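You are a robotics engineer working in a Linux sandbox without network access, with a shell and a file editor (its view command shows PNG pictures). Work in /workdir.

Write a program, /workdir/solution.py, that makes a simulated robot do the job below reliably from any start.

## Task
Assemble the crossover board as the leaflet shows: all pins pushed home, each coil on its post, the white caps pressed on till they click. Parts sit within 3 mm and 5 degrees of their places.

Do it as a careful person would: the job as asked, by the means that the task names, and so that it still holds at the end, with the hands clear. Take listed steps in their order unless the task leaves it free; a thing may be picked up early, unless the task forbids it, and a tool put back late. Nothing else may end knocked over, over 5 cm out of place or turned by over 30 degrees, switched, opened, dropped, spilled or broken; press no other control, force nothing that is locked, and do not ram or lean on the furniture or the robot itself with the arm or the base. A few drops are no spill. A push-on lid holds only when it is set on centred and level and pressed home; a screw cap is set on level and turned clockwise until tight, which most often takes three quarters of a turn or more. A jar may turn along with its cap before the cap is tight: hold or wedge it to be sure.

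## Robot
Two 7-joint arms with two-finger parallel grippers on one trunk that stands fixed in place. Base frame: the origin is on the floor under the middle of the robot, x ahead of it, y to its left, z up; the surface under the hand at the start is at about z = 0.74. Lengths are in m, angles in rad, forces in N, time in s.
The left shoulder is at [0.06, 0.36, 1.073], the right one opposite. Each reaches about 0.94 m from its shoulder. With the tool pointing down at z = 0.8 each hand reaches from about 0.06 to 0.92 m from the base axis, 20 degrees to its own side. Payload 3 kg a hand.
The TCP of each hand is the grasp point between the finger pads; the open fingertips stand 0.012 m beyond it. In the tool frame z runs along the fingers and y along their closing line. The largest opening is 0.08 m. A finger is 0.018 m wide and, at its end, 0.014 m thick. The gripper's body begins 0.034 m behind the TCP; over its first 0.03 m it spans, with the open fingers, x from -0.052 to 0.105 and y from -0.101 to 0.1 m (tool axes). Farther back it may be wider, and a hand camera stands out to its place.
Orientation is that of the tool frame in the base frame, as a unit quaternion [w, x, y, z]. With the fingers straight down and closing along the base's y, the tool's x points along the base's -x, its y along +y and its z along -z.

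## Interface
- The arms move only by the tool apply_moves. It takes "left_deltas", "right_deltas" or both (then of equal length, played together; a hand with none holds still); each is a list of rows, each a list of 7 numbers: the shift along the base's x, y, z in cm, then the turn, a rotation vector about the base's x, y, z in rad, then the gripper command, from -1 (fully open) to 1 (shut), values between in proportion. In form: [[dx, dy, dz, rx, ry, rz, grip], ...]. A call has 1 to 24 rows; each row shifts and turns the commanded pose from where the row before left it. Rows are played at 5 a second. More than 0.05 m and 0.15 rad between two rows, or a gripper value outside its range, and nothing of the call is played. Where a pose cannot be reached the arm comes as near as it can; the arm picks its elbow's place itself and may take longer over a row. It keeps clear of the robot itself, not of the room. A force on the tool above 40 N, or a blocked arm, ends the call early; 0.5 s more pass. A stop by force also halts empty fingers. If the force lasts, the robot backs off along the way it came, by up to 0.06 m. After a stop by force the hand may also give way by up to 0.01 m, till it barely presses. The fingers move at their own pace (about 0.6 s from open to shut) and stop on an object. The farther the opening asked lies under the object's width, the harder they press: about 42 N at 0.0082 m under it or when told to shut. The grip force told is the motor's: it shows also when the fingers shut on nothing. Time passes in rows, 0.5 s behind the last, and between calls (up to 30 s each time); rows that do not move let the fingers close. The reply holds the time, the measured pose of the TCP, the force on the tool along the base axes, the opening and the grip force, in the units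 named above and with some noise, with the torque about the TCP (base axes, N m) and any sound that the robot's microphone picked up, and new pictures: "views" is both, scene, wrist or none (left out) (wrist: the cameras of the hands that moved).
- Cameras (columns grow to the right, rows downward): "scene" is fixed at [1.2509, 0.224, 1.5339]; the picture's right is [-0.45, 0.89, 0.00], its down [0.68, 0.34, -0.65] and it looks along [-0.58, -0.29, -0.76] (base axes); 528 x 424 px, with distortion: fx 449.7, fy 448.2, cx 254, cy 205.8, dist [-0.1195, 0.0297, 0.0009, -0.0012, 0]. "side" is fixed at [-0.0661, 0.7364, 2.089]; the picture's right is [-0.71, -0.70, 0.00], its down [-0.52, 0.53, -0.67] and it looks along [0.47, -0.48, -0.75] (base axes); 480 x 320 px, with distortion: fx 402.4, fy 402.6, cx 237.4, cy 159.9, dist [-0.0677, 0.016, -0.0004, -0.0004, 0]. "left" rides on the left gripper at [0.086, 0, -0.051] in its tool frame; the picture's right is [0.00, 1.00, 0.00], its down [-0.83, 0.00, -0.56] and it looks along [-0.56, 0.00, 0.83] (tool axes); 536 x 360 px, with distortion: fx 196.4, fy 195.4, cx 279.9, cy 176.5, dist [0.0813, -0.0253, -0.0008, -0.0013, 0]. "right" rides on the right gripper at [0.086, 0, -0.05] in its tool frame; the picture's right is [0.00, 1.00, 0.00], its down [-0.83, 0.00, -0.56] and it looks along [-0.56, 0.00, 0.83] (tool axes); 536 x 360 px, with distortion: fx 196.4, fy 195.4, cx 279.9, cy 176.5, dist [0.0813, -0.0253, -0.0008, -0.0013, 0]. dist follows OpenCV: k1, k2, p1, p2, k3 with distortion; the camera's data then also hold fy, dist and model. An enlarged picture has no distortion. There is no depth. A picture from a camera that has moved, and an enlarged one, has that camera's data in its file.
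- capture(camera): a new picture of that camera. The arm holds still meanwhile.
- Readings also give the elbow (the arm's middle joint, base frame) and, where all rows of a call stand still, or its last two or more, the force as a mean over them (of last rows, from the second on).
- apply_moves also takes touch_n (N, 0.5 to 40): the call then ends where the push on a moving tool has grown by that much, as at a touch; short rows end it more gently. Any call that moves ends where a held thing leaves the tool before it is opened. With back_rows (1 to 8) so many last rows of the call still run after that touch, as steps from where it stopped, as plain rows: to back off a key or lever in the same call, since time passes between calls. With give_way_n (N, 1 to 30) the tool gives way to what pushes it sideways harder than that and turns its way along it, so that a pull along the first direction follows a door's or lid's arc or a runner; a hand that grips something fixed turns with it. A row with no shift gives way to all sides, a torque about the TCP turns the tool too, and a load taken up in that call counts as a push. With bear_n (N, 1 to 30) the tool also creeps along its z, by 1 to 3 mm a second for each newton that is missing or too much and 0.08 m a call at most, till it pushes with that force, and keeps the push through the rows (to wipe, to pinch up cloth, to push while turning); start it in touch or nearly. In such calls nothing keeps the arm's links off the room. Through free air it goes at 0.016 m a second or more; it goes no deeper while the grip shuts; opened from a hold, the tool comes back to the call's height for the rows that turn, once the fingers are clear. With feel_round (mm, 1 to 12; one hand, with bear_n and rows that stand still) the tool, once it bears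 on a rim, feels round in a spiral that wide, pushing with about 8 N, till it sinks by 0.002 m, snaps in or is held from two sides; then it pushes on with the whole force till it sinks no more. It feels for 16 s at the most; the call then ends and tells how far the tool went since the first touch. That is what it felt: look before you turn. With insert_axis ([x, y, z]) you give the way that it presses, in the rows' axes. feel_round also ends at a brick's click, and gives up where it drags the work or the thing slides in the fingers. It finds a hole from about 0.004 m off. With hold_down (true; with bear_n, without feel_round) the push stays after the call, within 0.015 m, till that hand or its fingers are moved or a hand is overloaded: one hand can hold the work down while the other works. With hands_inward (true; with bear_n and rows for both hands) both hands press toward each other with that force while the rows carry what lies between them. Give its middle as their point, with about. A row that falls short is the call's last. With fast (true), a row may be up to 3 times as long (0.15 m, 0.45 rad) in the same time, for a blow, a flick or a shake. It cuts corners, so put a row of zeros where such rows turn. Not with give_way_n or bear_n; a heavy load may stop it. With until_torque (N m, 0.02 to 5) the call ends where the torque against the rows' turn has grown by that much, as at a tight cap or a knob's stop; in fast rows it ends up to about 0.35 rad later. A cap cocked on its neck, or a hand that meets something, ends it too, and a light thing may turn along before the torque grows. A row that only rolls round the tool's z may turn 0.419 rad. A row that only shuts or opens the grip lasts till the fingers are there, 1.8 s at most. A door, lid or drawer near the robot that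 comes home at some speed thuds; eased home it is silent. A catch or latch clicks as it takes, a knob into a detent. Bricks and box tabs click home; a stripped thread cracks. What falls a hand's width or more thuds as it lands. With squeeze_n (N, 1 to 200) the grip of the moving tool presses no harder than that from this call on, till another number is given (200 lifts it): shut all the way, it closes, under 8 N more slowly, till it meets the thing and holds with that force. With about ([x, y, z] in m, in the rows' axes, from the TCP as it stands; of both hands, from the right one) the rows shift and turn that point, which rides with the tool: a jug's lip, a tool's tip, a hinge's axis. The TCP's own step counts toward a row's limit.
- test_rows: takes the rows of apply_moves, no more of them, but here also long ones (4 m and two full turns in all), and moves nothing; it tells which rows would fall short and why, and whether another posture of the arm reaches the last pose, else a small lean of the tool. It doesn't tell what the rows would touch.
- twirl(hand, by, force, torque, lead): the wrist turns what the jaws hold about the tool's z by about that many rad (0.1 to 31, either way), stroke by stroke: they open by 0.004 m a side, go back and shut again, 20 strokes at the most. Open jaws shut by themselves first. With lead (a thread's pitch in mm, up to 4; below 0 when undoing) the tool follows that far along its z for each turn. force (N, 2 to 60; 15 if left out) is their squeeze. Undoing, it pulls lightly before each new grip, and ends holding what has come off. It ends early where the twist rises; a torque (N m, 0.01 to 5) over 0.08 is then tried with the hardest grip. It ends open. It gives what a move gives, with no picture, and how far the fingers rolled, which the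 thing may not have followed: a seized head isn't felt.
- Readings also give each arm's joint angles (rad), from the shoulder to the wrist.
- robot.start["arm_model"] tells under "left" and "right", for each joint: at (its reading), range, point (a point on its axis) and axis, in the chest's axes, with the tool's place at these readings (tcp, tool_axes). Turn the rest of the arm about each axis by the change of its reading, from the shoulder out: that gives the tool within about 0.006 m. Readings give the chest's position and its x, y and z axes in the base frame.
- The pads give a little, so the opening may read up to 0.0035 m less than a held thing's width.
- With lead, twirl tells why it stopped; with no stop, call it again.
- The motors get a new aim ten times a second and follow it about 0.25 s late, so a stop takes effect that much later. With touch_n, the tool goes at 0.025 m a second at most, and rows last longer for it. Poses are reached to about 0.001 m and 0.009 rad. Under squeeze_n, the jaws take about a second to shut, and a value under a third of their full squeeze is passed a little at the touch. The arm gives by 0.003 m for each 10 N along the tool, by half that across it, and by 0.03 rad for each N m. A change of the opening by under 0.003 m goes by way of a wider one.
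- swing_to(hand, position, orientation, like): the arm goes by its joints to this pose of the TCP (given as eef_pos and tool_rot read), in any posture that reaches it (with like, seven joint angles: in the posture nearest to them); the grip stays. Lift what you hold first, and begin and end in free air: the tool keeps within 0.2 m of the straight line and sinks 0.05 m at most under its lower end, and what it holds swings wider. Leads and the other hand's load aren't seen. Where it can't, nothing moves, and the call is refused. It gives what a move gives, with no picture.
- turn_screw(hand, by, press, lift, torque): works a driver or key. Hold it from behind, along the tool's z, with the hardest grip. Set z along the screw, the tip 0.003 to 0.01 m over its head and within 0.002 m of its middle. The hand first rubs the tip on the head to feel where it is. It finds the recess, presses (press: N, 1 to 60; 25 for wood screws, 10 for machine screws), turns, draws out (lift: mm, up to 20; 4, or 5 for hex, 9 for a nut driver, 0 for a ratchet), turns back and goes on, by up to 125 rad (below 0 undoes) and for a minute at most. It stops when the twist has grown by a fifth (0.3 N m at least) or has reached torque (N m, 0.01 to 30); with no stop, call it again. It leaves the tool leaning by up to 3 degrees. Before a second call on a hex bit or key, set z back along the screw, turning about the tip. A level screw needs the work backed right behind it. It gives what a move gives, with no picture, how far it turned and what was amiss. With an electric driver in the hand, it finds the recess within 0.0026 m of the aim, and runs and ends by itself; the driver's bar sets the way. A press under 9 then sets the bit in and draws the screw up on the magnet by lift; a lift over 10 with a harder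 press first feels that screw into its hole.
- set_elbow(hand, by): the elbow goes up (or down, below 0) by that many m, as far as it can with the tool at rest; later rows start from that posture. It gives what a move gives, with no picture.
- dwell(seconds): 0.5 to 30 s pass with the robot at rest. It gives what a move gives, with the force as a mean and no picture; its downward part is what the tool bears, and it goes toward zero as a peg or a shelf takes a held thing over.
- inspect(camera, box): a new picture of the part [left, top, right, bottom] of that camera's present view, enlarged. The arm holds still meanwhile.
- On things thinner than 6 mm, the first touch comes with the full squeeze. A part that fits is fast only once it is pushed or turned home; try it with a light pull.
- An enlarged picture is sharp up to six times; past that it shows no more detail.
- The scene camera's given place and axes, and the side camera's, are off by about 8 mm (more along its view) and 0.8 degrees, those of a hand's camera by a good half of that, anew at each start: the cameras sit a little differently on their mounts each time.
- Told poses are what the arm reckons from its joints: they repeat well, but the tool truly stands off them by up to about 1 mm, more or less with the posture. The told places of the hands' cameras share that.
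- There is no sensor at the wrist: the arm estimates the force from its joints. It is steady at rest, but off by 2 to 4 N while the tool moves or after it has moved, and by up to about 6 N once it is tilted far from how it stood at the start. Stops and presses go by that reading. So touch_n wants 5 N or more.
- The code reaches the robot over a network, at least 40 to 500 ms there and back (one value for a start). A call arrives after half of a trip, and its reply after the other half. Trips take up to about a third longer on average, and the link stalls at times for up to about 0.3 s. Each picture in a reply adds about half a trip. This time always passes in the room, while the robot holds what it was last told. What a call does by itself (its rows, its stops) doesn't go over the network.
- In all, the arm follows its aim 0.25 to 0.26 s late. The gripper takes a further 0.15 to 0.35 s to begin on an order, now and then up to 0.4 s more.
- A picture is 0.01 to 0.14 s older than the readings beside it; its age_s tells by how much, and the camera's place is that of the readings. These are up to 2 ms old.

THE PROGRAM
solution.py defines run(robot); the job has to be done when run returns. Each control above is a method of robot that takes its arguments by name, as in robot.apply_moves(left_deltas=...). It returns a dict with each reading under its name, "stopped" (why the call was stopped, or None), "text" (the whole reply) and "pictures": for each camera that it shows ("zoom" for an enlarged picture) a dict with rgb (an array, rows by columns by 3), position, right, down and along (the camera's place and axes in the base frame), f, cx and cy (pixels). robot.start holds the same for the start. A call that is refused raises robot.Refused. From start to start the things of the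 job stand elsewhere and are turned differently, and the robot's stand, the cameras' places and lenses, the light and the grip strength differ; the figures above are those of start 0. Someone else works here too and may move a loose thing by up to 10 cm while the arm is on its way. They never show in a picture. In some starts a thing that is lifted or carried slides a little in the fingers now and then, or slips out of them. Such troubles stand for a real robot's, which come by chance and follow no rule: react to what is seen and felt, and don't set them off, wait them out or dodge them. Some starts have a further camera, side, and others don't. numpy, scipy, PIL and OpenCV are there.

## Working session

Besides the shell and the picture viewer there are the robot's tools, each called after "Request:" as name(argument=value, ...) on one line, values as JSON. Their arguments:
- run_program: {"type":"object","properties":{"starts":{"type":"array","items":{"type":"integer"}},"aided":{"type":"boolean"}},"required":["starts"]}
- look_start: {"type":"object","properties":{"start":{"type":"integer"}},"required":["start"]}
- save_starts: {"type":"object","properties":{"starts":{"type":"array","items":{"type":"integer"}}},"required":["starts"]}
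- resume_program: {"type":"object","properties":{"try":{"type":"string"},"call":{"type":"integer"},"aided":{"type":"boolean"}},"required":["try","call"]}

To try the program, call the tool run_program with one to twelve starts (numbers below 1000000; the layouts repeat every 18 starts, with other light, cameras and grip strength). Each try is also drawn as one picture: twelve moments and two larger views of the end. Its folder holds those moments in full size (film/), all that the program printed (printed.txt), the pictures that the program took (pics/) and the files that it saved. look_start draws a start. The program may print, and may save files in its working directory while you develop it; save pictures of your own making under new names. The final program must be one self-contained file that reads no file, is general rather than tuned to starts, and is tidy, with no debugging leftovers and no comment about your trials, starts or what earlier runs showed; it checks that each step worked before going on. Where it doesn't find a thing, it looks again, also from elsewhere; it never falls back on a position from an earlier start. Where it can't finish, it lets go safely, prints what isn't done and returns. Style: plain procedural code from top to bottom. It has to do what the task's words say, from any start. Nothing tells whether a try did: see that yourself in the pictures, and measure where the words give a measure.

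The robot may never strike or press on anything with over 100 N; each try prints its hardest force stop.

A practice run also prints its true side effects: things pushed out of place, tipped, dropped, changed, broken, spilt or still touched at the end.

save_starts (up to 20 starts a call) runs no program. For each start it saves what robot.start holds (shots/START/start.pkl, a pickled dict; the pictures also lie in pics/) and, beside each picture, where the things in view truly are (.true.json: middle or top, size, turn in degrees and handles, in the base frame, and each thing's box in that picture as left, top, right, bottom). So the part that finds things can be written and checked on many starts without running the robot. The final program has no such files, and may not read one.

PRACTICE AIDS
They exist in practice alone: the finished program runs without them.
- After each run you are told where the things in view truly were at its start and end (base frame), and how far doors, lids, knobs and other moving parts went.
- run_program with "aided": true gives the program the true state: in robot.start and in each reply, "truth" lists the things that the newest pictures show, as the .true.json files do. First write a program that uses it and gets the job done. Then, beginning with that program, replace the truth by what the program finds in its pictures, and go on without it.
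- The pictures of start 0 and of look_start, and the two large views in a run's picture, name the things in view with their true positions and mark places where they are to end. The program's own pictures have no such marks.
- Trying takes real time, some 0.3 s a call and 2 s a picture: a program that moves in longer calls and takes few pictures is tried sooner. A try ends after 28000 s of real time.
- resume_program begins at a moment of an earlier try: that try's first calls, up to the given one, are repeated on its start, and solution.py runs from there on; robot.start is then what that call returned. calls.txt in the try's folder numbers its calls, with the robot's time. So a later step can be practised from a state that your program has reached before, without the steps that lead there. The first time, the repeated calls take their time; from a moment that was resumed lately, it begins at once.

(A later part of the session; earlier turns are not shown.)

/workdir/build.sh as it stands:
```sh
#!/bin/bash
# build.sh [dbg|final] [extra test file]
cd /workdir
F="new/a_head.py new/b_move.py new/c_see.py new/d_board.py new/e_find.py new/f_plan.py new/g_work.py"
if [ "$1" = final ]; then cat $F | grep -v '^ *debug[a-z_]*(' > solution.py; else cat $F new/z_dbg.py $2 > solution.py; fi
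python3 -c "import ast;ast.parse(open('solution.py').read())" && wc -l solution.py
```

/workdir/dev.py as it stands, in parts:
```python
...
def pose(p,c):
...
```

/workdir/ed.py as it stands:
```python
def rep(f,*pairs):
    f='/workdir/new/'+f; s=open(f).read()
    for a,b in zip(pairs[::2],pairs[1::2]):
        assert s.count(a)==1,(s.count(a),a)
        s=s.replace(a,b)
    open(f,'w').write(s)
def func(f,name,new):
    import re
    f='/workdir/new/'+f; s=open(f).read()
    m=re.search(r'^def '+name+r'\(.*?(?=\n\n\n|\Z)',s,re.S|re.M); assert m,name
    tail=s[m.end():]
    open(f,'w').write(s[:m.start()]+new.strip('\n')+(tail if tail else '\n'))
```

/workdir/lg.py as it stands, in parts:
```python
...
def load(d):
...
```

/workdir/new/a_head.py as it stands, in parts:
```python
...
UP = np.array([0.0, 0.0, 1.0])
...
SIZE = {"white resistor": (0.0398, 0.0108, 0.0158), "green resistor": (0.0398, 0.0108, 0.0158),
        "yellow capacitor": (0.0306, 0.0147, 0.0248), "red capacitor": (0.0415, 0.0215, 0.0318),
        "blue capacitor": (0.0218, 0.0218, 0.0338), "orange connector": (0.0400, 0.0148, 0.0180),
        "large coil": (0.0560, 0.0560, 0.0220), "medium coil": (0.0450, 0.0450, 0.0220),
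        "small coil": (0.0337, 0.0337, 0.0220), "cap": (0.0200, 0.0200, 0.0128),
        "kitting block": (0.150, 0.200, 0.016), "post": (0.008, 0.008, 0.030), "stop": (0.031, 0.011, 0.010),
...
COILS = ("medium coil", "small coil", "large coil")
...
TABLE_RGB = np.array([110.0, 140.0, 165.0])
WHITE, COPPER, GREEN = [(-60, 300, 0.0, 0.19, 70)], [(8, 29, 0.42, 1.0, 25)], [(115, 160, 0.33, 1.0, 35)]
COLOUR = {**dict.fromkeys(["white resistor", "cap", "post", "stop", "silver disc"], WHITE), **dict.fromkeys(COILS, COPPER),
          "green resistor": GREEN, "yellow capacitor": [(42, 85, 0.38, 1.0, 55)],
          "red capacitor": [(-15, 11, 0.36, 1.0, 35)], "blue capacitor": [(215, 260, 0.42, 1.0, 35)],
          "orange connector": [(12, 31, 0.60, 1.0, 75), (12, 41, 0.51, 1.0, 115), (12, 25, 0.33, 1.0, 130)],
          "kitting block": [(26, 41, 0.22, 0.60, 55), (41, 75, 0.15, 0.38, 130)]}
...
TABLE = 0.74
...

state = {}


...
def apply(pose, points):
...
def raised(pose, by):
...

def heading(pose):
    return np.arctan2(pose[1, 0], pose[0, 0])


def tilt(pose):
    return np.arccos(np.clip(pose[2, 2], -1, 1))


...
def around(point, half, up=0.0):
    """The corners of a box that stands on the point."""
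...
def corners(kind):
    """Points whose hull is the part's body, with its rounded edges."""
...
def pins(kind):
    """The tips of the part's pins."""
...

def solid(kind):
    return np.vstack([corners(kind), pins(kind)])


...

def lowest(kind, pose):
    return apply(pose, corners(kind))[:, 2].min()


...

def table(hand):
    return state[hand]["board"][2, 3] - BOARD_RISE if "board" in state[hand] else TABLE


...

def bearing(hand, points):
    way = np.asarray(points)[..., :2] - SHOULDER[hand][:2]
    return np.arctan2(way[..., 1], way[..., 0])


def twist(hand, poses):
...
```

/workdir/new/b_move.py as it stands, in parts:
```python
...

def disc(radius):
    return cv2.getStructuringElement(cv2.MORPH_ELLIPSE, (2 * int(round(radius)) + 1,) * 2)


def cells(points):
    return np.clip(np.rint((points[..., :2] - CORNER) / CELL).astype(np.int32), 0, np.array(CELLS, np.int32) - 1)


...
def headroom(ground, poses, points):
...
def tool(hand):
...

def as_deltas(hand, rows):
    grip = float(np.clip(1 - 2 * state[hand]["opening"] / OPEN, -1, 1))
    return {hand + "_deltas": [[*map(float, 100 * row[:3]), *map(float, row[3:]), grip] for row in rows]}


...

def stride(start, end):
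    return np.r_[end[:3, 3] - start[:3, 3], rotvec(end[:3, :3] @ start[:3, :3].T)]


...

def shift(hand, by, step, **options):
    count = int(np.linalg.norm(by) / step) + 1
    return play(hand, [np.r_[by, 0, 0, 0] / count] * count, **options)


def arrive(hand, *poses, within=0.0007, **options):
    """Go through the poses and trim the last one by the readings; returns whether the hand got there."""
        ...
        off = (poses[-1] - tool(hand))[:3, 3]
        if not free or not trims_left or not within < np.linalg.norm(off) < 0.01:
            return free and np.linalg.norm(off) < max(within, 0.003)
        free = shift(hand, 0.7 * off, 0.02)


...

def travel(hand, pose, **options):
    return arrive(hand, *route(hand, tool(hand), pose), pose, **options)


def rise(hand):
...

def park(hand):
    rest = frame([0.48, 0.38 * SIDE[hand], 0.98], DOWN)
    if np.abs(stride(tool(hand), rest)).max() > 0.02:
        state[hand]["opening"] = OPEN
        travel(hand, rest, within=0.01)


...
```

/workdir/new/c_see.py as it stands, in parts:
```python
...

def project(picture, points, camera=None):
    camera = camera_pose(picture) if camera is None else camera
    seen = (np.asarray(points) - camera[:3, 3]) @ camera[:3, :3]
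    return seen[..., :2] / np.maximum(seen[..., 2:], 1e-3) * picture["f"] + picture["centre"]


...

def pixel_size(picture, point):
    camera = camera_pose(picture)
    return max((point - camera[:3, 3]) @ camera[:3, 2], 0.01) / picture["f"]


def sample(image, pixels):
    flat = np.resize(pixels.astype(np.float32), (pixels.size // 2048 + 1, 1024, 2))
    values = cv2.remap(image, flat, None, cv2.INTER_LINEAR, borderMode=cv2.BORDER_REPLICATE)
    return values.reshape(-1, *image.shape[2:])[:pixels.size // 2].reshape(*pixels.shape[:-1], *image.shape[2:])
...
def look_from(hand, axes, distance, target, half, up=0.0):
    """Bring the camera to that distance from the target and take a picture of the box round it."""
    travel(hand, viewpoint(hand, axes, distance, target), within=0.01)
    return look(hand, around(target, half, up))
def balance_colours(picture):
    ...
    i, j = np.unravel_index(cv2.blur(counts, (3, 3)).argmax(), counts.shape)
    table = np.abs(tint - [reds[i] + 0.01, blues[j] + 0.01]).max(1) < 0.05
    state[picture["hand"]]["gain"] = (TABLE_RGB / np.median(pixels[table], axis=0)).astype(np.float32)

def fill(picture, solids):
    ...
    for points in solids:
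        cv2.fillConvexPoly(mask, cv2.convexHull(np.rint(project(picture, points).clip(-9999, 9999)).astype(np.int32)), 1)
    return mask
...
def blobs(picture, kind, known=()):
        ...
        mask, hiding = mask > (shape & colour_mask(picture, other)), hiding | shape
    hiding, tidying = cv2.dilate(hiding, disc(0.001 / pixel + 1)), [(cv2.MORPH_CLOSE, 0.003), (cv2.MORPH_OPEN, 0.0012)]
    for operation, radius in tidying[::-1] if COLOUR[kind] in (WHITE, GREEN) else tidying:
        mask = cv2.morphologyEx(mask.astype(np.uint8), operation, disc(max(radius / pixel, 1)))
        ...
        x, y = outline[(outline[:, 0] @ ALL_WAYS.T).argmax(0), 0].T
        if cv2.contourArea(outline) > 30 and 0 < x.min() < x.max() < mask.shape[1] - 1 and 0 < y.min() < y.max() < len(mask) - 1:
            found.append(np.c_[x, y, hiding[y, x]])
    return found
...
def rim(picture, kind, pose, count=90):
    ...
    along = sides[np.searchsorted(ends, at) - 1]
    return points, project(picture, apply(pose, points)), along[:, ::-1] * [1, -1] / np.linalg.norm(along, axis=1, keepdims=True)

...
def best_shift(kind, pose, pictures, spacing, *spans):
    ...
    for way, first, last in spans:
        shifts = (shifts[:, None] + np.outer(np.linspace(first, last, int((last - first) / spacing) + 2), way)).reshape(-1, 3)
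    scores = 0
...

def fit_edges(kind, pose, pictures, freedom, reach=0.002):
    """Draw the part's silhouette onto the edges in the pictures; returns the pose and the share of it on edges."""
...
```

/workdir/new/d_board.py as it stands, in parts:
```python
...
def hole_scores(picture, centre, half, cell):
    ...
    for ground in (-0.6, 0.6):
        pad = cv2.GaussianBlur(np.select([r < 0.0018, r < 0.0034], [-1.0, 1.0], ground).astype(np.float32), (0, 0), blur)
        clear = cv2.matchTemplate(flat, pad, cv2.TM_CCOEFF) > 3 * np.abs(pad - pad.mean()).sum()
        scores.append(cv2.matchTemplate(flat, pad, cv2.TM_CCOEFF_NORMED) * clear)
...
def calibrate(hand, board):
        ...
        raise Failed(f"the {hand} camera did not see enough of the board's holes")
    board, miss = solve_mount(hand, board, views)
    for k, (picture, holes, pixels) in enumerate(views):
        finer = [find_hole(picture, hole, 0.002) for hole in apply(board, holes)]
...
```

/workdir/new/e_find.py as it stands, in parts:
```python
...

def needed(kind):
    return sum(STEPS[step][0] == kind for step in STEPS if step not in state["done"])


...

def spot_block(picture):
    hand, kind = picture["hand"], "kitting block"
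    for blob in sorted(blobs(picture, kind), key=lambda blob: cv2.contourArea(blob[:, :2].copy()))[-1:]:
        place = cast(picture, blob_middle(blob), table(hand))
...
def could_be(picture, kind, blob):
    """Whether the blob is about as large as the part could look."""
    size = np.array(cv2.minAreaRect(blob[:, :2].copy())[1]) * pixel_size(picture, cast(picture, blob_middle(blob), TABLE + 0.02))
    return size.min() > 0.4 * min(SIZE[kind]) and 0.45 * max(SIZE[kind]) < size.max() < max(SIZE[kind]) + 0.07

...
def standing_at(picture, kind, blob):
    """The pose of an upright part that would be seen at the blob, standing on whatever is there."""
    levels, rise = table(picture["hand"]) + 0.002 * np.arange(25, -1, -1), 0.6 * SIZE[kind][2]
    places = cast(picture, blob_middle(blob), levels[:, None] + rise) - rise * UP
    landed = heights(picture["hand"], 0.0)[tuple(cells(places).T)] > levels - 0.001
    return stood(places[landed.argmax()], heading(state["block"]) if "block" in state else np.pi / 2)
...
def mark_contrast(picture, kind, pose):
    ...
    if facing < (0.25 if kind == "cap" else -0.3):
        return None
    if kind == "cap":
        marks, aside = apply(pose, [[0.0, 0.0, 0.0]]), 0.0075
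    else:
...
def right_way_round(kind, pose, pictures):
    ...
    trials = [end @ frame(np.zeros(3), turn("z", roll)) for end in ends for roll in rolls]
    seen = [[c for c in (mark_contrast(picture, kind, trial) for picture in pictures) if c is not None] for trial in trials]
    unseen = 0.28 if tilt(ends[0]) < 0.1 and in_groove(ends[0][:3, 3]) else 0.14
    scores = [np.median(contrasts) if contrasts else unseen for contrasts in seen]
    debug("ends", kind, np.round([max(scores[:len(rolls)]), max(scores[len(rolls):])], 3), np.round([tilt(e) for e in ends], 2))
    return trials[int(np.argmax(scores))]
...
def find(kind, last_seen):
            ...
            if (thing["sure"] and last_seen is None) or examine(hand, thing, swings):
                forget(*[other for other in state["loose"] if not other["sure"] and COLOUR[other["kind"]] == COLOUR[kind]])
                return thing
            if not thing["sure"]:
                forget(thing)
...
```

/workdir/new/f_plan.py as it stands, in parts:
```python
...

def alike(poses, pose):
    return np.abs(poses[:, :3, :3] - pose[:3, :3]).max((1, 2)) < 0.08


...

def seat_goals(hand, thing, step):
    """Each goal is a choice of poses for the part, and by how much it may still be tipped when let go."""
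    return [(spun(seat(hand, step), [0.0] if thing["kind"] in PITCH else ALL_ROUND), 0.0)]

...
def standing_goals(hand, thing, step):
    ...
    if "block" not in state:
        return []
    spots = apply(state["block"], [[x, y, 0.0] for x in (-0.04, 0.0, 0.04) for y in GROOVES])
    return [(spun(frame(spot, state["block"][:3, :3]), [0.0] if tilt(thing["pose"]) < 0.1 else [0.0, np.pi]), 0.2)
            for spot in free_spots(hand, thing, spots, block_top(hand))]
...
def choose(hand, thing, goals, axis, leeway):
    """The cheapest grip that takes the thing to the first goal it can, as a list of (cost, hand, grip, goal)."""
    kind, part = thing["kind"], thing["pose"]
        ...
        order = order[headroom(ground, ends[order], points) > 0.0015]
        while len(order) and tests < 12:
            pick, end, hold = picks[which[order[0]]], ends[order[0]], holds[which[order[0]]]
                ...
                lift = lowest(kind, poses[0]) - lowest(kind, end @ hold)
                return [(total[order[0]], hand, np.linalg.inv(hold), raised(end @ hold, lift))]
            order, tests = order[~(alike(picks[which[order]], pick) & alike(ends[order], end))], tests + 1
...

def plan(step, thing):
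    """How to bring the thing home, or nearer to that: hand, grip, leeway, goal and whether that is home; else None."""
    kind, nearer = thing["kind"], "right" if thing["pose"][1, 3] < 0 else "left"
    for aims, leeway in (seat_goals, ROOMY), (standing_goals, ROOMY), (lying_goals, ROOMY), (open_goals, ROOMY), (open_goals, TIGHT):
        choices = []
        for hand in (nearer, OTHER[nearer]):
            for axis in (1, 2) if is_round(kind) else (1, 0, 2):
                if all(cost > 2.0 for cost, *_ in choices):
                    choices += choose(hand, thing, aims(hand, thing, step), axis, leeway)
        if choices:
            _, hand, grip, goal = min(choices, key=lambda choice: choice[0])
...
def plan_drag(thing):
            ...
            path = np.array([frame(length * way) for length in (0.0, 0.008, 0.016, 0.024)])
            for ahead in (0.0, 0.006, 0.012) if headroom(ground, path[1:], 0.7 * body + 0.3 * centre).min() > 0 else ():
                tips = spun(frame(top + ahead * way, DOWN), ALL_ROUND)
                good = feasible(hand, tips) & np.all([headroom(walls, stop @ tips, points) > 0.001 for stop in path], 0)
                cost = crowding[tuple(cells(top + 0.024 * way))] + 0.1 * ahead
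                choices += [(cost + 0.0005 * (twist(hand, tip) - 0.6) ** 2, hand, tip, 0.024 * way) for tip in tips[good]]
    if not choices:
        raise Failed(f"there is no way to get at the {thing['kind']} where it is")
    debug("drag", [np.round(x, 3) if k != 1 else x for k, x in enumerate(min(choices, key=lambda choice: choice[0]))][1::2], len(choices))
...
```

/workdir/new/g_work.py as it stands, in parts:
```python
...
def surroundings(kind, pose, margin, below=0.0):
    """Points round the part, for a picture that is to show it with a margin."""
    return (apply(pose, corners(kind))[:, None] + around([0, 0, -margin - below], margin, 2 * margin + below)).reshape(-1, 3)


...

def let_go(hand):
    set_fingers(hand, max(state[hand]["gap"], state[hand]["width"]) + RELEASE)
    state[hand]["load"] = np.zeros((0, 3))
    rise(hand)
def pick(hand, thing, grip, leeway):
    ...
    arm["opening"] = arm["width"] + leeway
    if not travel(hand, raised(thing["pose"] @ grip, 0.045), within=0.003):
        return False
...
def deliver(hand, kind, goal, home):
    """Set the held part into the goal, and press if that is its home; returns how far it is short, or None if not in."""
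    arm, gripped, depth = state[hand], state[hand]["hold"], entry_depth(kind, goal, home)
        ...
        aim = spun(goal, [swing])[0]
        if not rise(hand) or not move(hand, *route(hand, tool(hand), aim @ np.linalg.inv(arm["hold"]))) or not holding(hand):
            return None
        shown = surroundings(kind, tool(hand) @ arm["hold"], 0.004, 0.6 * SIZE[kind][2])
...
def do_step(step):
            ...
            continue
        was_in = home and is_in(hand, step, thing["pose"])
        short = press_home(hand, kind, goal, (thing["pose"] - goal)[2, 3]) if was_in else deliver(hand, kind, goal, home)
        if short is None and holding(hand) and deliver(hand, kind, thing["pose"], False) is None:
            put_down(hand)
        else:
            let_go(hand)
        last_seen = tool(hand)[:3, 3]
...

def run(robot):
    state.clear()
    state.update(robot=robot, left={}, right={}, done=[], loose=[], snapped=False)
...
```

View /workdir/pics/m.png

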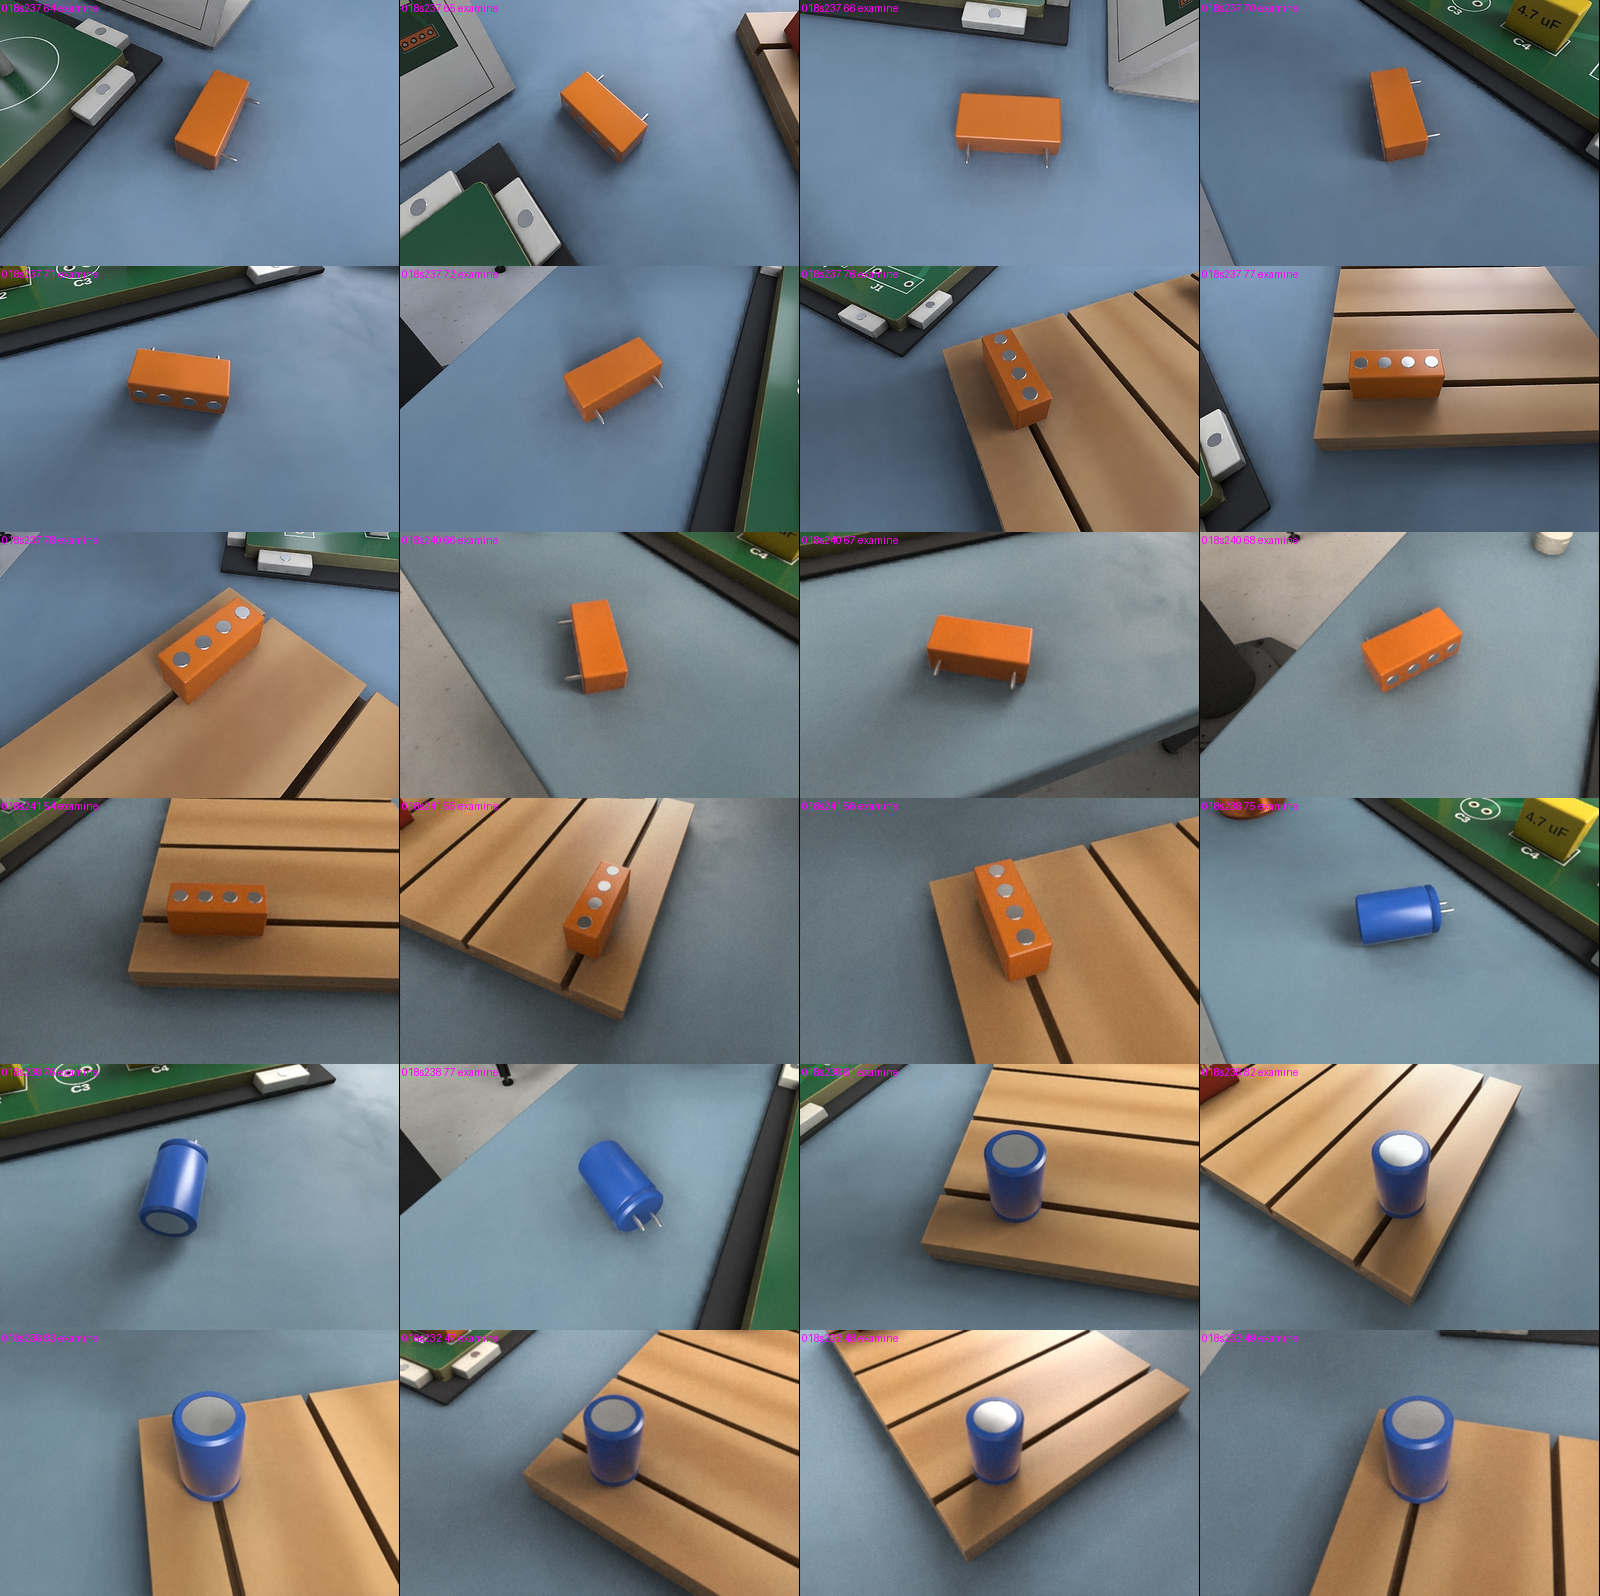

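```bash
cd /workdir; python3 - <<'E'
from ed import *
rep('a_head.py',
'''COLOUR = {**dict.fromkeys(["white resistor", "cap", "post", "stop", "silver disc"], WHITE), **dict.fromkeys(COILS, COPPER),
          "green resistor": GREEN, "yellow capacitor": [(42, 85, 0.38, 1.0, 55)],
''','''COLOUR = {**dict.fromkeys(["white resistor", "cap", "post", "stop", "silver disc"], WHITE),
          **dict.fromkeys(COILS, COPPER), "green resistor": GREEN, "yellow capacitor": [(42, 85, 0.38, 1.0, 55)],
''',
'''state = {}
''','''# What is known as the work goes on. Under "left" and "right": that arm's readings, its camera's errors, where
# it finds the board, and its load. Under "loose": the parts still to be placed, each a "thing" with its kind,
# its pose and how sure that is. Under "block": the kitting block's pose. Under "done": the finished steps.
state = {}
''',
'''def heading(pose):
''','''def heading(pose):
    """The direction of the pose's x axis, seen from above."""
''',
'''def tilt(pose):
''','''def tilt(pose):
    """How far the pose's z axis is from upright."""
''',
'''def solid(kind):
''','''def solid(kind):
    """Points whose hull takes in the part's body and pins."""
''',
'''def lowest(kind, pose):
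''','''def lowest(kind, pose):
    """The height of the lowest point of the part's body."""
''',
'''def table(hand):
''','''def table(hand):
    """The table's height as this arm finds it."""
''',
'''def bearing(hand, points):
''','''def bearing(hand, points):
    """The direction from the shoulder to the points, seen from above."""
''')
rep('b_move.py',
'''def disc(radius):
''','''def disc(radius):
    """A round kernel with that radius in cells or pixels."""
''',
'''def cells(points):
''','''def cells(points):
    """The map's cells under the points."""
''',
'''def as_deltas(hand, rows):
''','''def as_deltas(hand, rows):
    """The rows in the robot's form, with the opening that this hand is to have."""
''',
'''def stride(start, end):
''','''def stride(start, end):
    """The shift and rotation vector from one pose to another."""
''',
'''def shift(hand, by, step, **options):
''','''def shift(hand, by, step, **options):
    """Shift the commanded pose in rows no longer than step."""
''',
'''def arrive(hand, *poses, within=0.0007, **options):''','''def arrive(hand, *poses, tolerance=0.0007, **options):''',
'''not within < np.linalg.norm(off) < 0.01:''','''not tolerance < np.linalg.norm(off) < 0.01:''',
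'''max(within, 0.003)''','''max(tolerance, 0.003)''',
'''def travel(hand, pose, **options):
''','''def travel(hand, pose, **options):
    """Go to the pose over all things; returns whether the hand got there."""
''',
'''def park(hand):
''','''def park(hand):
    """Take the open hand up and back to its own side."""
''',
'''travel(hand, rest, within=0.01)''','''travel(hand, rest, tolerance=0.01)''')
rep('c_see.py',
'''travel(hand, viewpoint(hand, axes, distance, target), within=0.01)''','''travel(hand, viewpoint(hand, axes, distance, target), tolerance=0.01)''',
'''def project(picture, points, camera=None):
''','''def project(picture, points, camera=None):
    """The pixels at which the picture shows the points."""
''',
'''def pixel_size(picture, point):
''','''def pixel_size(picture, point):
    """How long a pixel is at the point's distance."""
''',
'''def sample(image, pixels):
''','''def sample(image, pixels):
    """The image's values at an array of pixels."""
''',
'''    table = np.abs(tint - [reds[i] + 0.01, blues[j] + 0.01]).max(1) < 0.05
    state[picture["hand"]]["gain"] = (TABLE_RGB / np.median(pixels[table], axis=0)).astype(np.float32)''',
'''    of_table = np.abs(tint - [reds[i] + 0.01, blues[j] + 0.01]).max(1) < 0.05
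    state[picture["hand"]]["gain"] = (TABLE_RGB / np.median(pixels[of_table], axis=0)).astype(np.float32)''',
'''        cv2.fillConvexPoly(mask, cv2.convexHull(np.rint(project(picture, points).clip(-9999, 9999)).astype(np.int32)), 1)''',
'''        pixels = np.rint(project(picture, points).clip(-9999, 9999)).astype(np.int32)
        cv2.fillConvexPoly(mask, cv2.convexHull(pixels), 1)''',
'''    hiding, tidying = cv2.dilate(hiding, disc(0.001 / pixel + 1)), [(cv2.MORPH_CLOSE, 0.003), (cv2.MORPH_OPEN, 0.0012)]
''','''    hiding = cv2.dilate(hiding, disc(0.001 / pixel + 1))
    tidying = [(cv2.MORPH_CLOSE, 0.003), (cv2.MORPH_OPEN, 0.0012)]
''',
'''        if cv2.contourArea(outline) > 30 and 0 < x.min() < x.max() < mask.shape[1] - 1 and 0 < y.min() < y.max() < len(mask) - 1:
''','''        whole = 0 < x.min() < x.max() < mask.shape[1] - 1 and 0 < y.min() < y.max() < mask.shape[0] - 1
        if whole and cv2.contourArea(outline) > 30:
''',
'''    return points, project(picture, apply(pose, points)), along[:, ::-1] * [1, -1] / np.linalg.norm(along, axis=1, keepdims=True)''',
'''    normals = along[:, ::-1] * [1, -1] / np.linalg.norm(along, axis=1, keepdims=True)
    return points, project(picture, apply(pose, points)), normals''',
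'''        shifts = (shifts[:, None] + np.outer(np.linspace(first, last, int((last - first) / spacing) + 2), way)).reshape(-1, 3)''',
'''        lengths = np.linspace(first, last, int((last - first) / spacing) + 2)
        shifts = (shifts[:, None] + np.outer(lengths, way)).reshape(-1, 3)''')
rep('d_board.py',
'''        pad = cv2.GaussianBlur(np.select([r < 0.0018, r < 0.0034], [-1.0, 1.0], ground).astype(np.float32), (0, 0), blur)
''','''        pad = np.select([r < 0.0018, r < 0.0034], [-1.0, 1.0], ground).astype(np.float32)
        pad = cv2.GaussianBlur(pad, (0, 0), blur)
''',
'''else None



def find_board''','''else None


def find_board''',
'''    board, miss = solve_mount(hand, board, views)
''','''    board, _ = solve_mount(hand, board, views)
''')
rep('e_find.py',
'''def needed(kind):
''','''def needed(kind):
    """How many parts of this kind are still to be placed."""
''',
'''def spot_block(picture):
''','''def spot_block(picture):
    """Note the kitting block's pose, if the picture shows all of it."""
''',
'''    size = np.array(cv2.minAreaRect(blob[:, :2].copy())[1]) * pixel_size(picture, cast(picture, blob_middle(blob), TABLE + 0.02))
''','''    pixel = pixel_size(picture, cast(picture, blob_middle(blob), TABLE + 0.02))
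    size = pixel * np.array(cv2.minAreaRect(blob[:, :2].copy())[1])
''',
'''    levels, rise = table(picture["hand"]) + 0.002 * np.arange(25, -1, -1), 0.6 * SIZE[kind][2]
    places = cast(picture, blob_middle(blob), levels[:, None] + rise) - rise * UP
''','''    levels, waist = table(picture["hand"]) + 0.002 * np.arange(25, -1, -1), 0.6 * SIZE[kind][2]
    places = cast(picture, blob_middle(blob), levels[:, None] + waist) - waist * UP
''',
'''    seen = [[c for c in (mark_contrast(picture, kind, trial) for picture in pictures) if c is not None] for trial in trials]
    unseen = 0.28 if tilt(ends[0]) < 0.1 and in_groove(ends[0][:3, 3]) else 0.14
    scores = [np.median(contrasts) if contrasts else unseen for contrasts in seen]
''','''    unseen, scores = 0.28 if tilt(ends[0]) < 0.1 and in_groove(ends[0][:3, 3]) else 0.14, []
    for trial in trials:
        contrasts = [mark_contrast(picture, kind, trial) for picture in pictures]
        scores.append(np.median([contrast for contrast in contrasts if contrast is not None] or [unseen]))
''',
'''                forget(*[other for other in state["loose"] if not other["sure"] and COLOUR[other["kind"]] == COLOUR[kind]])
''','''                forget(*[other for other in state["loose"]
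                         if not other["sure"] and COLOUR[other["kind"]] == COLOUR[kind]])
''')
rep('f_plan.py',
'''def alike(poses, pose):
''','''def alike(poses, pose):
    """Which of the poses are turned nearly as the one is."""
''',
'''def seat_goals(hand, thing, step):
    """Each goal is a choice of poses for the part, and by how much it may still be tipped when let go."""
''','''def seat_goals(hand, thing, step):
    """The part's home. Like every goal, it is a choice of poses and by how much the part may be tipped when let go."""
''',
'''    """The cheapest grip that takes the thing to the first goal it can, as a list of (cost, hand, grip, goal)."""''',
'''    """The cheapest grip that takes the thing to the first goal it can: (cost, hand, grip, goal), or None."""''',
'''                return [(total[order[0]], hand, np.linalg.inv(hold), raised(end @ hold, lift))]''',
'''                return total[order[0]], hand, np.linalg.inv(hold), raised(end @ hold, lift)''',
'''                break
    return []
''','''                break
    return None
''',
'''    for aims, leeway in (seat_goals, ROOMY), (standing_goals, ROOMY), (lying_goals, ROOMY), (open_goals, ROOMY), (open_goals, TIGHT):
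''','''    for aims, leeway in [(seat_goals, ROOMY), (standing_goals, ROOMY), (lying_goals, ROOMY),
                         (open_goals, ROOMY), (open_goals, TIGHT)]:
''',
'''                    choices += choose(hand, thing, aims(hand, thing, step), axis, leeway)
''','''                    choice = choose(hand, thing, aims(hand, thing, step), axis, leeway)
                    choices += [choice] if choice else []
''',
'''            for ahead in (0.0, 0.006, 0.012) if headroom(ground, path[1:], 0.7 * body + 0.3 * centre).min() > 0 else ():
''','''            if headroom(ground, path[1:], 0.7 * body + 0.3 * centre).min() <= 0:
                continue
            for ahead in (0.0, 0.006, 0.012):
''',
'''                choices += [(cost + 0.0005 * (twist(hand, tip) - 0.6) ** 2, hand, tip, 0.024 * way) for tip in tips[good]]
''','''                choices += [(cost + 0.0005 * (twist(hand, tip) - 0.6) ** 2, hand, tip, 0.024 * way)
                            for tip in tips[good]]
''')
rep('g_work.py',
'''    return (apply(pose, corners(kind))[:, None] + around([0, 0, -margin - below], margin, 2 * margin + below)).reshape(-1, 3)
''','''    border = around([0, 0, -margin - below], margin, 2 * margin + below)
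    return (apply(pose, corners(kind))[:, None] + border).reshape(-1, 3)
''',
'''def let_go(hand):
''','''def let_go(hand):
    """Open the fingers just clear of the part, and rise."""
''',
'''0.045), within=0.003)''','''0.045), tolerance=0.003)''',
'''    """Set the held part into the goal, and press if that is its home; returns how far it is short, or None if not in."""''',
'''    """Set the held part into the goal, and press if that is its home; returns how far it is short, else None."""''',
'''        if not rise(hand) or not move(hand, *route(hand, tool(hand), aim @ np.linalg.inv(arm["hold"]))) or not holding(hand):
''','''        carried = rise(hand) and move(hand, *route(hand, tool(hand), aim @ np.linalg.inv(arm["hold"])))
        if not carried or not holding(hand):
''',
'''        was_in = home and is_in(hand, step, thing["pose"])
        short = press_home(hand, kind, goal, (thing["pose"] - goal)[2, 3]) if was_in else deliver(hand, kind, goal, home)
''','''        was_in = home and is_in(hand, step, thing["pose"])
        if was_in:
            short = press_home(hand, kind, goal, (thing["pose"] - goal)[2, 3])
        else:
            short = deliver(hand, kind, goal, home)
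''',
'''def run(robot):
''','''# ---------------------------------------------------------------- the job

def run(robot):
''')
import re
for f in 'a_head b_move c_see d_board e_find f_plan g_work'.split():
    p=f'new/{f}.py'; s=open(p).read().strip('\n')+'\n'
    if f!='a_head': s='\n\n'+s
    open(p,'w').write(s)
E
./build.sh final; awk 'length>120' solution.py; grep -n -i "debug\|truth\|trial\|start [0-9]" solution.py | head -20; python3 - <<'E'
import ast,re
s=open('/workdir/solution.py').read(); t=ast.parse(s)
print('triple blanks',len(re.findall(r'\n\n\n\n',s)))
names=[n.id for n in ast.walk(t) if isinstance(n,ast.Name) and isinstance(n.ctx,ast.Load)]
for n in t.body:
    if isinstance(n,ast.FunctionDef):
        if n.name not in names: print('unused fn',n.name)
        if not ast.get_docstring(n): print('nodoc',n.name,end='; ')
        st={x.id for x in ast.walk(n) if isinstance(x,ast.Name) and isinstance(x.ctx,ast.Store)}|{a.arg for a in n.args.args}
        ld={x.id for x in ast.walk(n) if isinstance(x,ast.Name) and isinstance(x.ctx,ast.Load)}
        if st-ld-{'_'}: print('\nunused var',n.name,st-ld-{'_'})
        top={m.name for m in t.body if isinstance(m,ast.FunctionDef)}
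        if st&top: print('\nshadow',n.name,st&top)
    if isinstance(n,ast.Assign):
        for x in ast.walk(n):
            if isinstance(x,ast.Name) and isinstance(x.ctx,ast.Store) and x.id not in names: print('unused const',x.id)
E
```

```text
1430 solution.py
607:    def misses(trial):
608:        beyond = np.concatenate([(project(picture, apply(trial, body), camera) @ ALL_WAYS.T).max(0)
674:        pose, misses = adjust(kind, start, freedom, lambda trial: np.concatenate(
675:            [(project(picture, apply(trial, points), camera) * normals).sum(1) - targets
940:    trials = [end @ frame(np.zeros(3), turn("z", roll)) for end in ends for roll in rolls]
942:    for trial in trials:
943:        contrasts = [mark_contrast(picture, kind, trial) for picture in pictures]
945:    return trials[int(np.argmax(scores))]
triple blanks 0
nodoc turn; nodoc rotvec; nodoc frame; nodoc apply; nodoc raised; nodoc at_height; nodoc is_round; nodoc middle; nodoc wrist; nodoc tool; nodoc set_fingers; nodoc blob_middle; 
shadow fit_edges {'span'}
nodoc forget; nodoc on_block; nodoc block_top; nodoc in_groove; nodoc table_spots; 
unused var standing_goals {'step'}

unused var lying_goals {'step'}

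unused var open_goals {'step'}

shadow choose {'pick'}
nodoc holding; unused fn run
nodoc run; 
```

```bash
cd /workdir; python3 - <<'E'
from ed import *
import re
for f in ('c_see.py','e_find.py'):
    p='new/'+f; s=open(p).read(); s=re.sub(r'\btrials\b','options',s); s=re.sub(r'\btrial\b','option',s); open(p,'w').write(s)
p='new/c_see.py'; s=open(p).read(); i=s.index('def fit_edges'); s=s[:i]+re.sub(r'\bspan\b','extent',s[i:]); open(p,'w').write(s)
p='new/f_plan.py'; s=open(p).read(); i=s.index('        while len(order) and tests'); j=s.index('def plan(step'); s=s[:i]+re.sub(r'\bpick\b','start',s[i:j])+s[j:]; open(p,'w').write(s)
rep('g_work.py','''def run(robot):
''','''def run(robot):
    """Calibrate both hands on the board, do the leaflet's steps in order, and take the hands away."""
''')
E
./build.sh final; awk 'length>120' solution.py; sed -n '/^def choose/,/^def plan_drag/p;/^def fit_edges/,/^def hole_scores/p' solution.py; ./build.sh dbg
```

```text
1431 solution.py
def fit_edges(kind, pose, pictures, freedom, reach=0.002):
    """Draw the part's silhouette onto the edges in the pictures; returns the pose and the share of it on edges."""
    start = pose
    for shrink in (1, 0.5, 0.25):
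        marks = []
        for picture in pictures:
            extent = max(int(reach * shrink / pixel_size(picture, pose[:3, 3])), 3)
            points, pixels, normals = rim(picture, kind, pose)
            offsets = np.arange(-extent, extent + 1)
            strength = edge_strength(picture, kind, pixels, normals, extent)
            peak = offsets[(strength * np.exp(-0.3 * (offsets / extent) ** 2)).argmax(1)]
            weights = strength ** 3 * (np.abs(offsets - peak[:, None]) <= 1) + 1e-9
            targets = (pixels * normals).sum(1) + weights @ offsets / weights.sum(1)
            good = strength.max(1) > 0.12
            marks.append((picture, camera_pose(picture), points[good], normals[good], targets[good]))
        pose, misses = adjust(kind, start, freedom, lambda option: np.concatenate(
            [(project(picture, apply(option, points), camera) * normals).sum(1) - targets
             for picture, camera, points, normals, targets in marks]))
    slack = max(1.2, 0.0005 / pixel_size(pictures[0], pose[:3, 3]))
    return pose, (np.abs(misses) < slack).sum() / (len(pixels) * len(pictures))


# ---------------------------------------------------------------- the board and the cameras' mounts

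def hole_scores(picture, centre, half, cell):
def choose(hand, thing, goals, axis, leeway):
    """The cheapest grip that takes the thing to the first goal it can: (cost, hand, grip, goal), or None."""
    kind, part = thing["kind"], thing["pose"]
    picks, costs = picks_for(hand, thing, axis, leeway)
    ground, points = heights(hand, 0.002, thing), hand_points(span(kind, axis) + RELEASE)
    holds, tests = np.linalg.inv(picks) @ part, 0
    for poses, slack in goals if len(picks) else []:
        tips = np.array([0.0] if slack == 0 or tilt(part) < 0.1 else [0.0, slack / 2, slack, -slack / 2, -slack])
        tipped = np.repeat(holds[:, None], len(tips), 1)
        tipped[..., :3, :3] = turn("y", tips[:, None]) @ tipped[..., :3, :3]
        downward = np.einsum("ptk,gk->ptg", tipped[..., 2, :3], -poses[:, 2, :3])
        which, tip, goal = np.nonzero(downward > np.cos(0.96 if slack else 0.5))
        ends = poses[goal] @ np.linalg.inv(tipped)[which, tip]
        lean = np.arccos(np.clip(-ends[:, 2, 2], -1, 1))
        total = costs[which] + 1.5 * lean + 2 * np.abs(tips[tip]) + 0.08 * (twist(hand, ends) - 0.6) ** 2
        order = np.flatnonzero(feasible(hand, ends))
        order = order[np.argsort(total[order])][:3000]
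        order = order[headroom(ground, ends[order], points) > 0.0015]
        while len(order) and tests < 12:
            start, end, hold = picks[which[order[0]]], ends[order[0]], holds[which[order[0]]]
            if can_follow(hand, route(hand, tool(hand), start) + [start] + route(hand, start, end) + [end]):
                lift = lowest(kind, poses[0]) - lowest(kind, end @ hold)
                return total[order[0]], hand, np.linalg.inv(hold), raised(end @ hold, lift)
            order, tests = order[~(alike(picks[which[order]], start) & alike(ends[order], end))], tests + 1
            if tests % 3 == 0:
                break
    return None


def plan(step, thing):
    """How to bring the thing home, or nearer to that: hand, grip, leeway, goal and whether that is home; else None."""
    kind, nearer = thing["kind"], "right" if thing["pose"][1, 3] < 0 else "left"
    for aims, leeway in [(seat_goals, ROOMY), (standing_goals, ROOMY), (lying_goals, ROOMY),
                         (open_goals, ROOMY), (open_goals, TIGHT)]:
        choices = []
        for hand in (nearer, OTHER[nearer]):
            for axis in (1, 2) if is_round(kind) else (1, 0, 2):
                if all(cost > 2.0 for cost, *_ in choices):
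                    choice = choose(hand, thing, aims(hand, thing, step), axis, leeway)
                    choices += [choice] if choice else []
        if choices:
            _, hand, grip, goal = min(choices, key=lambda choice: choice[0])
            state["tried"].append(thing["pose"] @ grip)
            return hand, grip, leeway, goal, aims is seat_goals
    return None


def plan_drag(thing):
1512 solution.py
```

```bash
cd /workdir; ./build.sh final
```

```text
1431 solution.py
```

Request:
run_program(starts=[300,301])

```text
start 300: the program ran to its end; ended at 612 s after 409 calls; force stops 0; side effects: none; picture: runs/021_start300/film.png
truly, at the start (base frame, m): large coil middle [0.814, 0.265, 0.751], turned -125.0 degrees; small coil middle [0.689, 0.337, 0.751], turned -79.0 degrees; medium coil middle [0.709, 0.226, 0.751], turned -90.0 degrees; white resistor middle [0.654, -0.236, 0.76], turned -90.0 degrees; green resistor middle [0.704, -0.312, 0.76], turned -90.0 degrees; white resistor middle [0.654, -0.312, 0.76], turned -90.0 degrees; red capacitor middle [0.804, -0.236, 0.768], turned -90.0 degrees; yellow capacitor middle [0.704, -0.236, 0.765], turned -90.0 degrees; blue capacitor middle [0.804, -0.312, 0.769], turned -90.0 degrees; yellow capacitor middle [0.754, -0.312, 0.765], turned -90.0 degrees; orange connector middle [0.754, -0.236, 0.761], turned -90.0 degrees; coil cap middle [0.594, 0.104, 0.746], turned -86.0 degrees; coil cap middle [0.648, 0.26, 0.746], turned -92.0 degrees; coil cap middle [0.648, 0.187, 0.746], turned -118.0 degrees; kitting block middle [0.729, -0.274, 0.748], turned -90.0 degrees; crossover board middle [0.745, -0.005, 0.764], turned -90.0 degrees
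truly, at the end (base frame, m): large coil middle [0.792, 0.085, 0.764], turned 161.0 degrees; small coil middle [0.792, -0.004, 0.764], turned -64.0 degrees; medium coil middle [0.792, -0.094, 0.764], turned 106.0 degrees; white resistor middle [0.737, -0.095, 0.758], turned -90.0 degrees; green resistor middle [0.737, -0.005, 0.758], turned -90.0 degrees; white resistor middle [0.736, 0.085, 0.758], turned -90.0 degrees; red capacitor middle [0.69, 0.093, 0.766], turned -90.0 degrees; yellow capacitor middle [0.69, 0.041, 0.762], turned -90.0 degrees; blue capacitor middle [0.691, -0.002, 0.767], turned -90.0 degrees; yellow capacitor middle [0.691, -0.046, 0.762], turned -90.0 degrees; orange connector middle [0.691, -0.101, 0.758], turned -90.0 degrees; coil cap middle [0.792, -0.095, 0.782], turned -71.0 degrees; coil cap middle [0.792, -0.005, 0.782], turned -92.0 degrees; coil cap middle [0.791, 0.085, 0.782], turned -133.0 degrees; kitting block middle [0.729, -0.274, 0.748], turned -90.0 degrees

start 301: the program ran to its end; ended at 586 s after 410 calls; force stops 0; side effects: none; picture: runs/021_start301/film.png
truly, at the start (base frame, m): large coil middle [0.823, 0.251, 0.751], turned -89.0 degrees; small coil middle [0.741, 0.328, 0.751], turned -63.0 degrees; medium coil middle [0.613, 0.147, 0.751], turned -124.0 degrees; white resistor middle [0.699, -0.275, 0.76], turned -91.0 degrees; green resistor middle [0.748, -0.351, 0.76], turned -91.0 degrees; white resistor middle [0.698, -0.351, 0.76], turned -91.0 degrees; red capacitor middle [0.849, -0.277, 0.768], turned -91.0 degrees; yellow capacitor middle [0.749, -0.275, 0.765], turned -91.0 degrees; blue capacitor middle [0.848, -0.353, 0.769], turned -91.0 degrees; yellow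 capacitor middle [0.798, -0.352, 0.765], turned -91.0 degrees; orange connector middle [0.799, -0.276, 0.761], turned -91.0 degrees; coil cap middle [0.682, 0.177, 0.746], turned -69.0 degrees; coil cap middle [0.72, 0.23, 0.746], turned -95.0 degrees; coil cap middle [0.668, 0.247, 0.746], turned -85.0 degrees; crossover board middle [0.745, -0.005, 0.764], turned -90.0 degrees; kitting block middle [0.773, -0.314, 0.748], turned -91.0 degrees
truly, at the end (base frame, m): large coil middle [0.791, 0.085, 0.764], turned -104.0 degrees; small coil middle [0.791, -0.004, 0.764], turned -62.0 degrees; medium coil middle [0.792, -0.095, 0.764], turned 161.0 degrees; white resistor middle [0.737, -0.095, 0.758], turned -90.0 degrees; green resistor middle [0.737, -0.004, 0.759], turned -90.0 degrees; white resistor middle [0.736, 0.085, 0.758], turned -90.0 degrees; red capacitor middle [0.69, 0.094, 0.766], turned -90.0 degrees; yellow capacitor middle [0.691, 0.041, 0.763], turned -90.0 degrees; blue capacitor middle [0.691, -0.002, 0.767], turned -90.0 degrees; yellow capacitor middle [0.691, -0.046, 0.762], turned -90.0 degrees; orange connector middle [0.691, -0.1, 0.759], turned -90.0 degrees; coil cap middle [0.792, -0.005, 0.782], turned -69.0 degrees; coil cap middle [0.791, 0.085, 0.782], turned -109.0 degrees; coil cap middle [0.792, -0.095, 0.782], turned -69.0 degrees; kitting block middle [0.773, -0.314, 0.748], turned -91.0 degrees
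```

View /workdir/runs/021_start300/film.png

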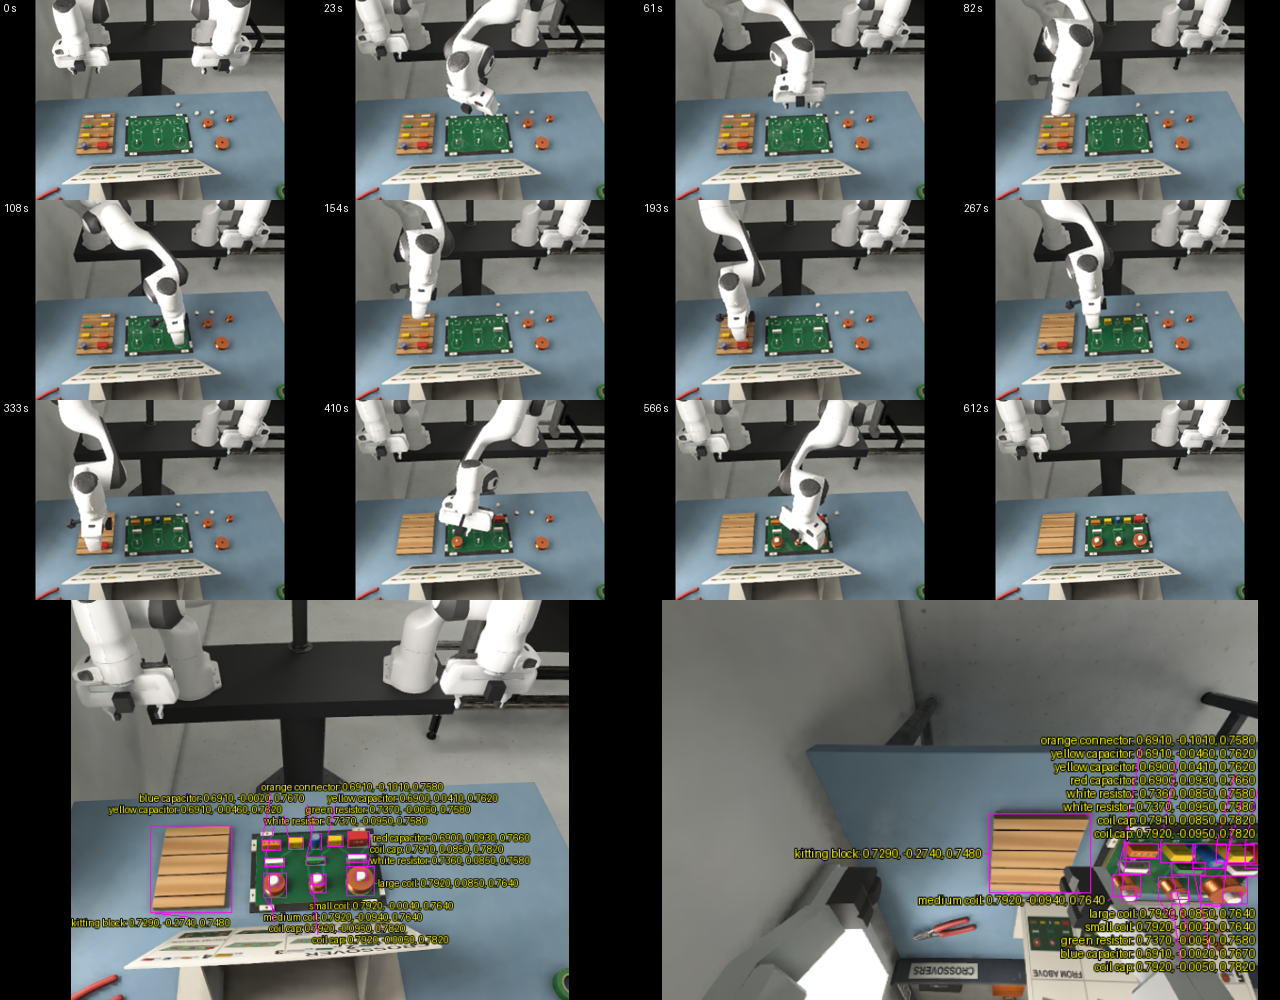

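```bash
cd /workdir; cp solution.py final_021.py; cat runs/021_start30*/printed.txt; ./build.sh dbg
```

```text
1512 solution.py
```

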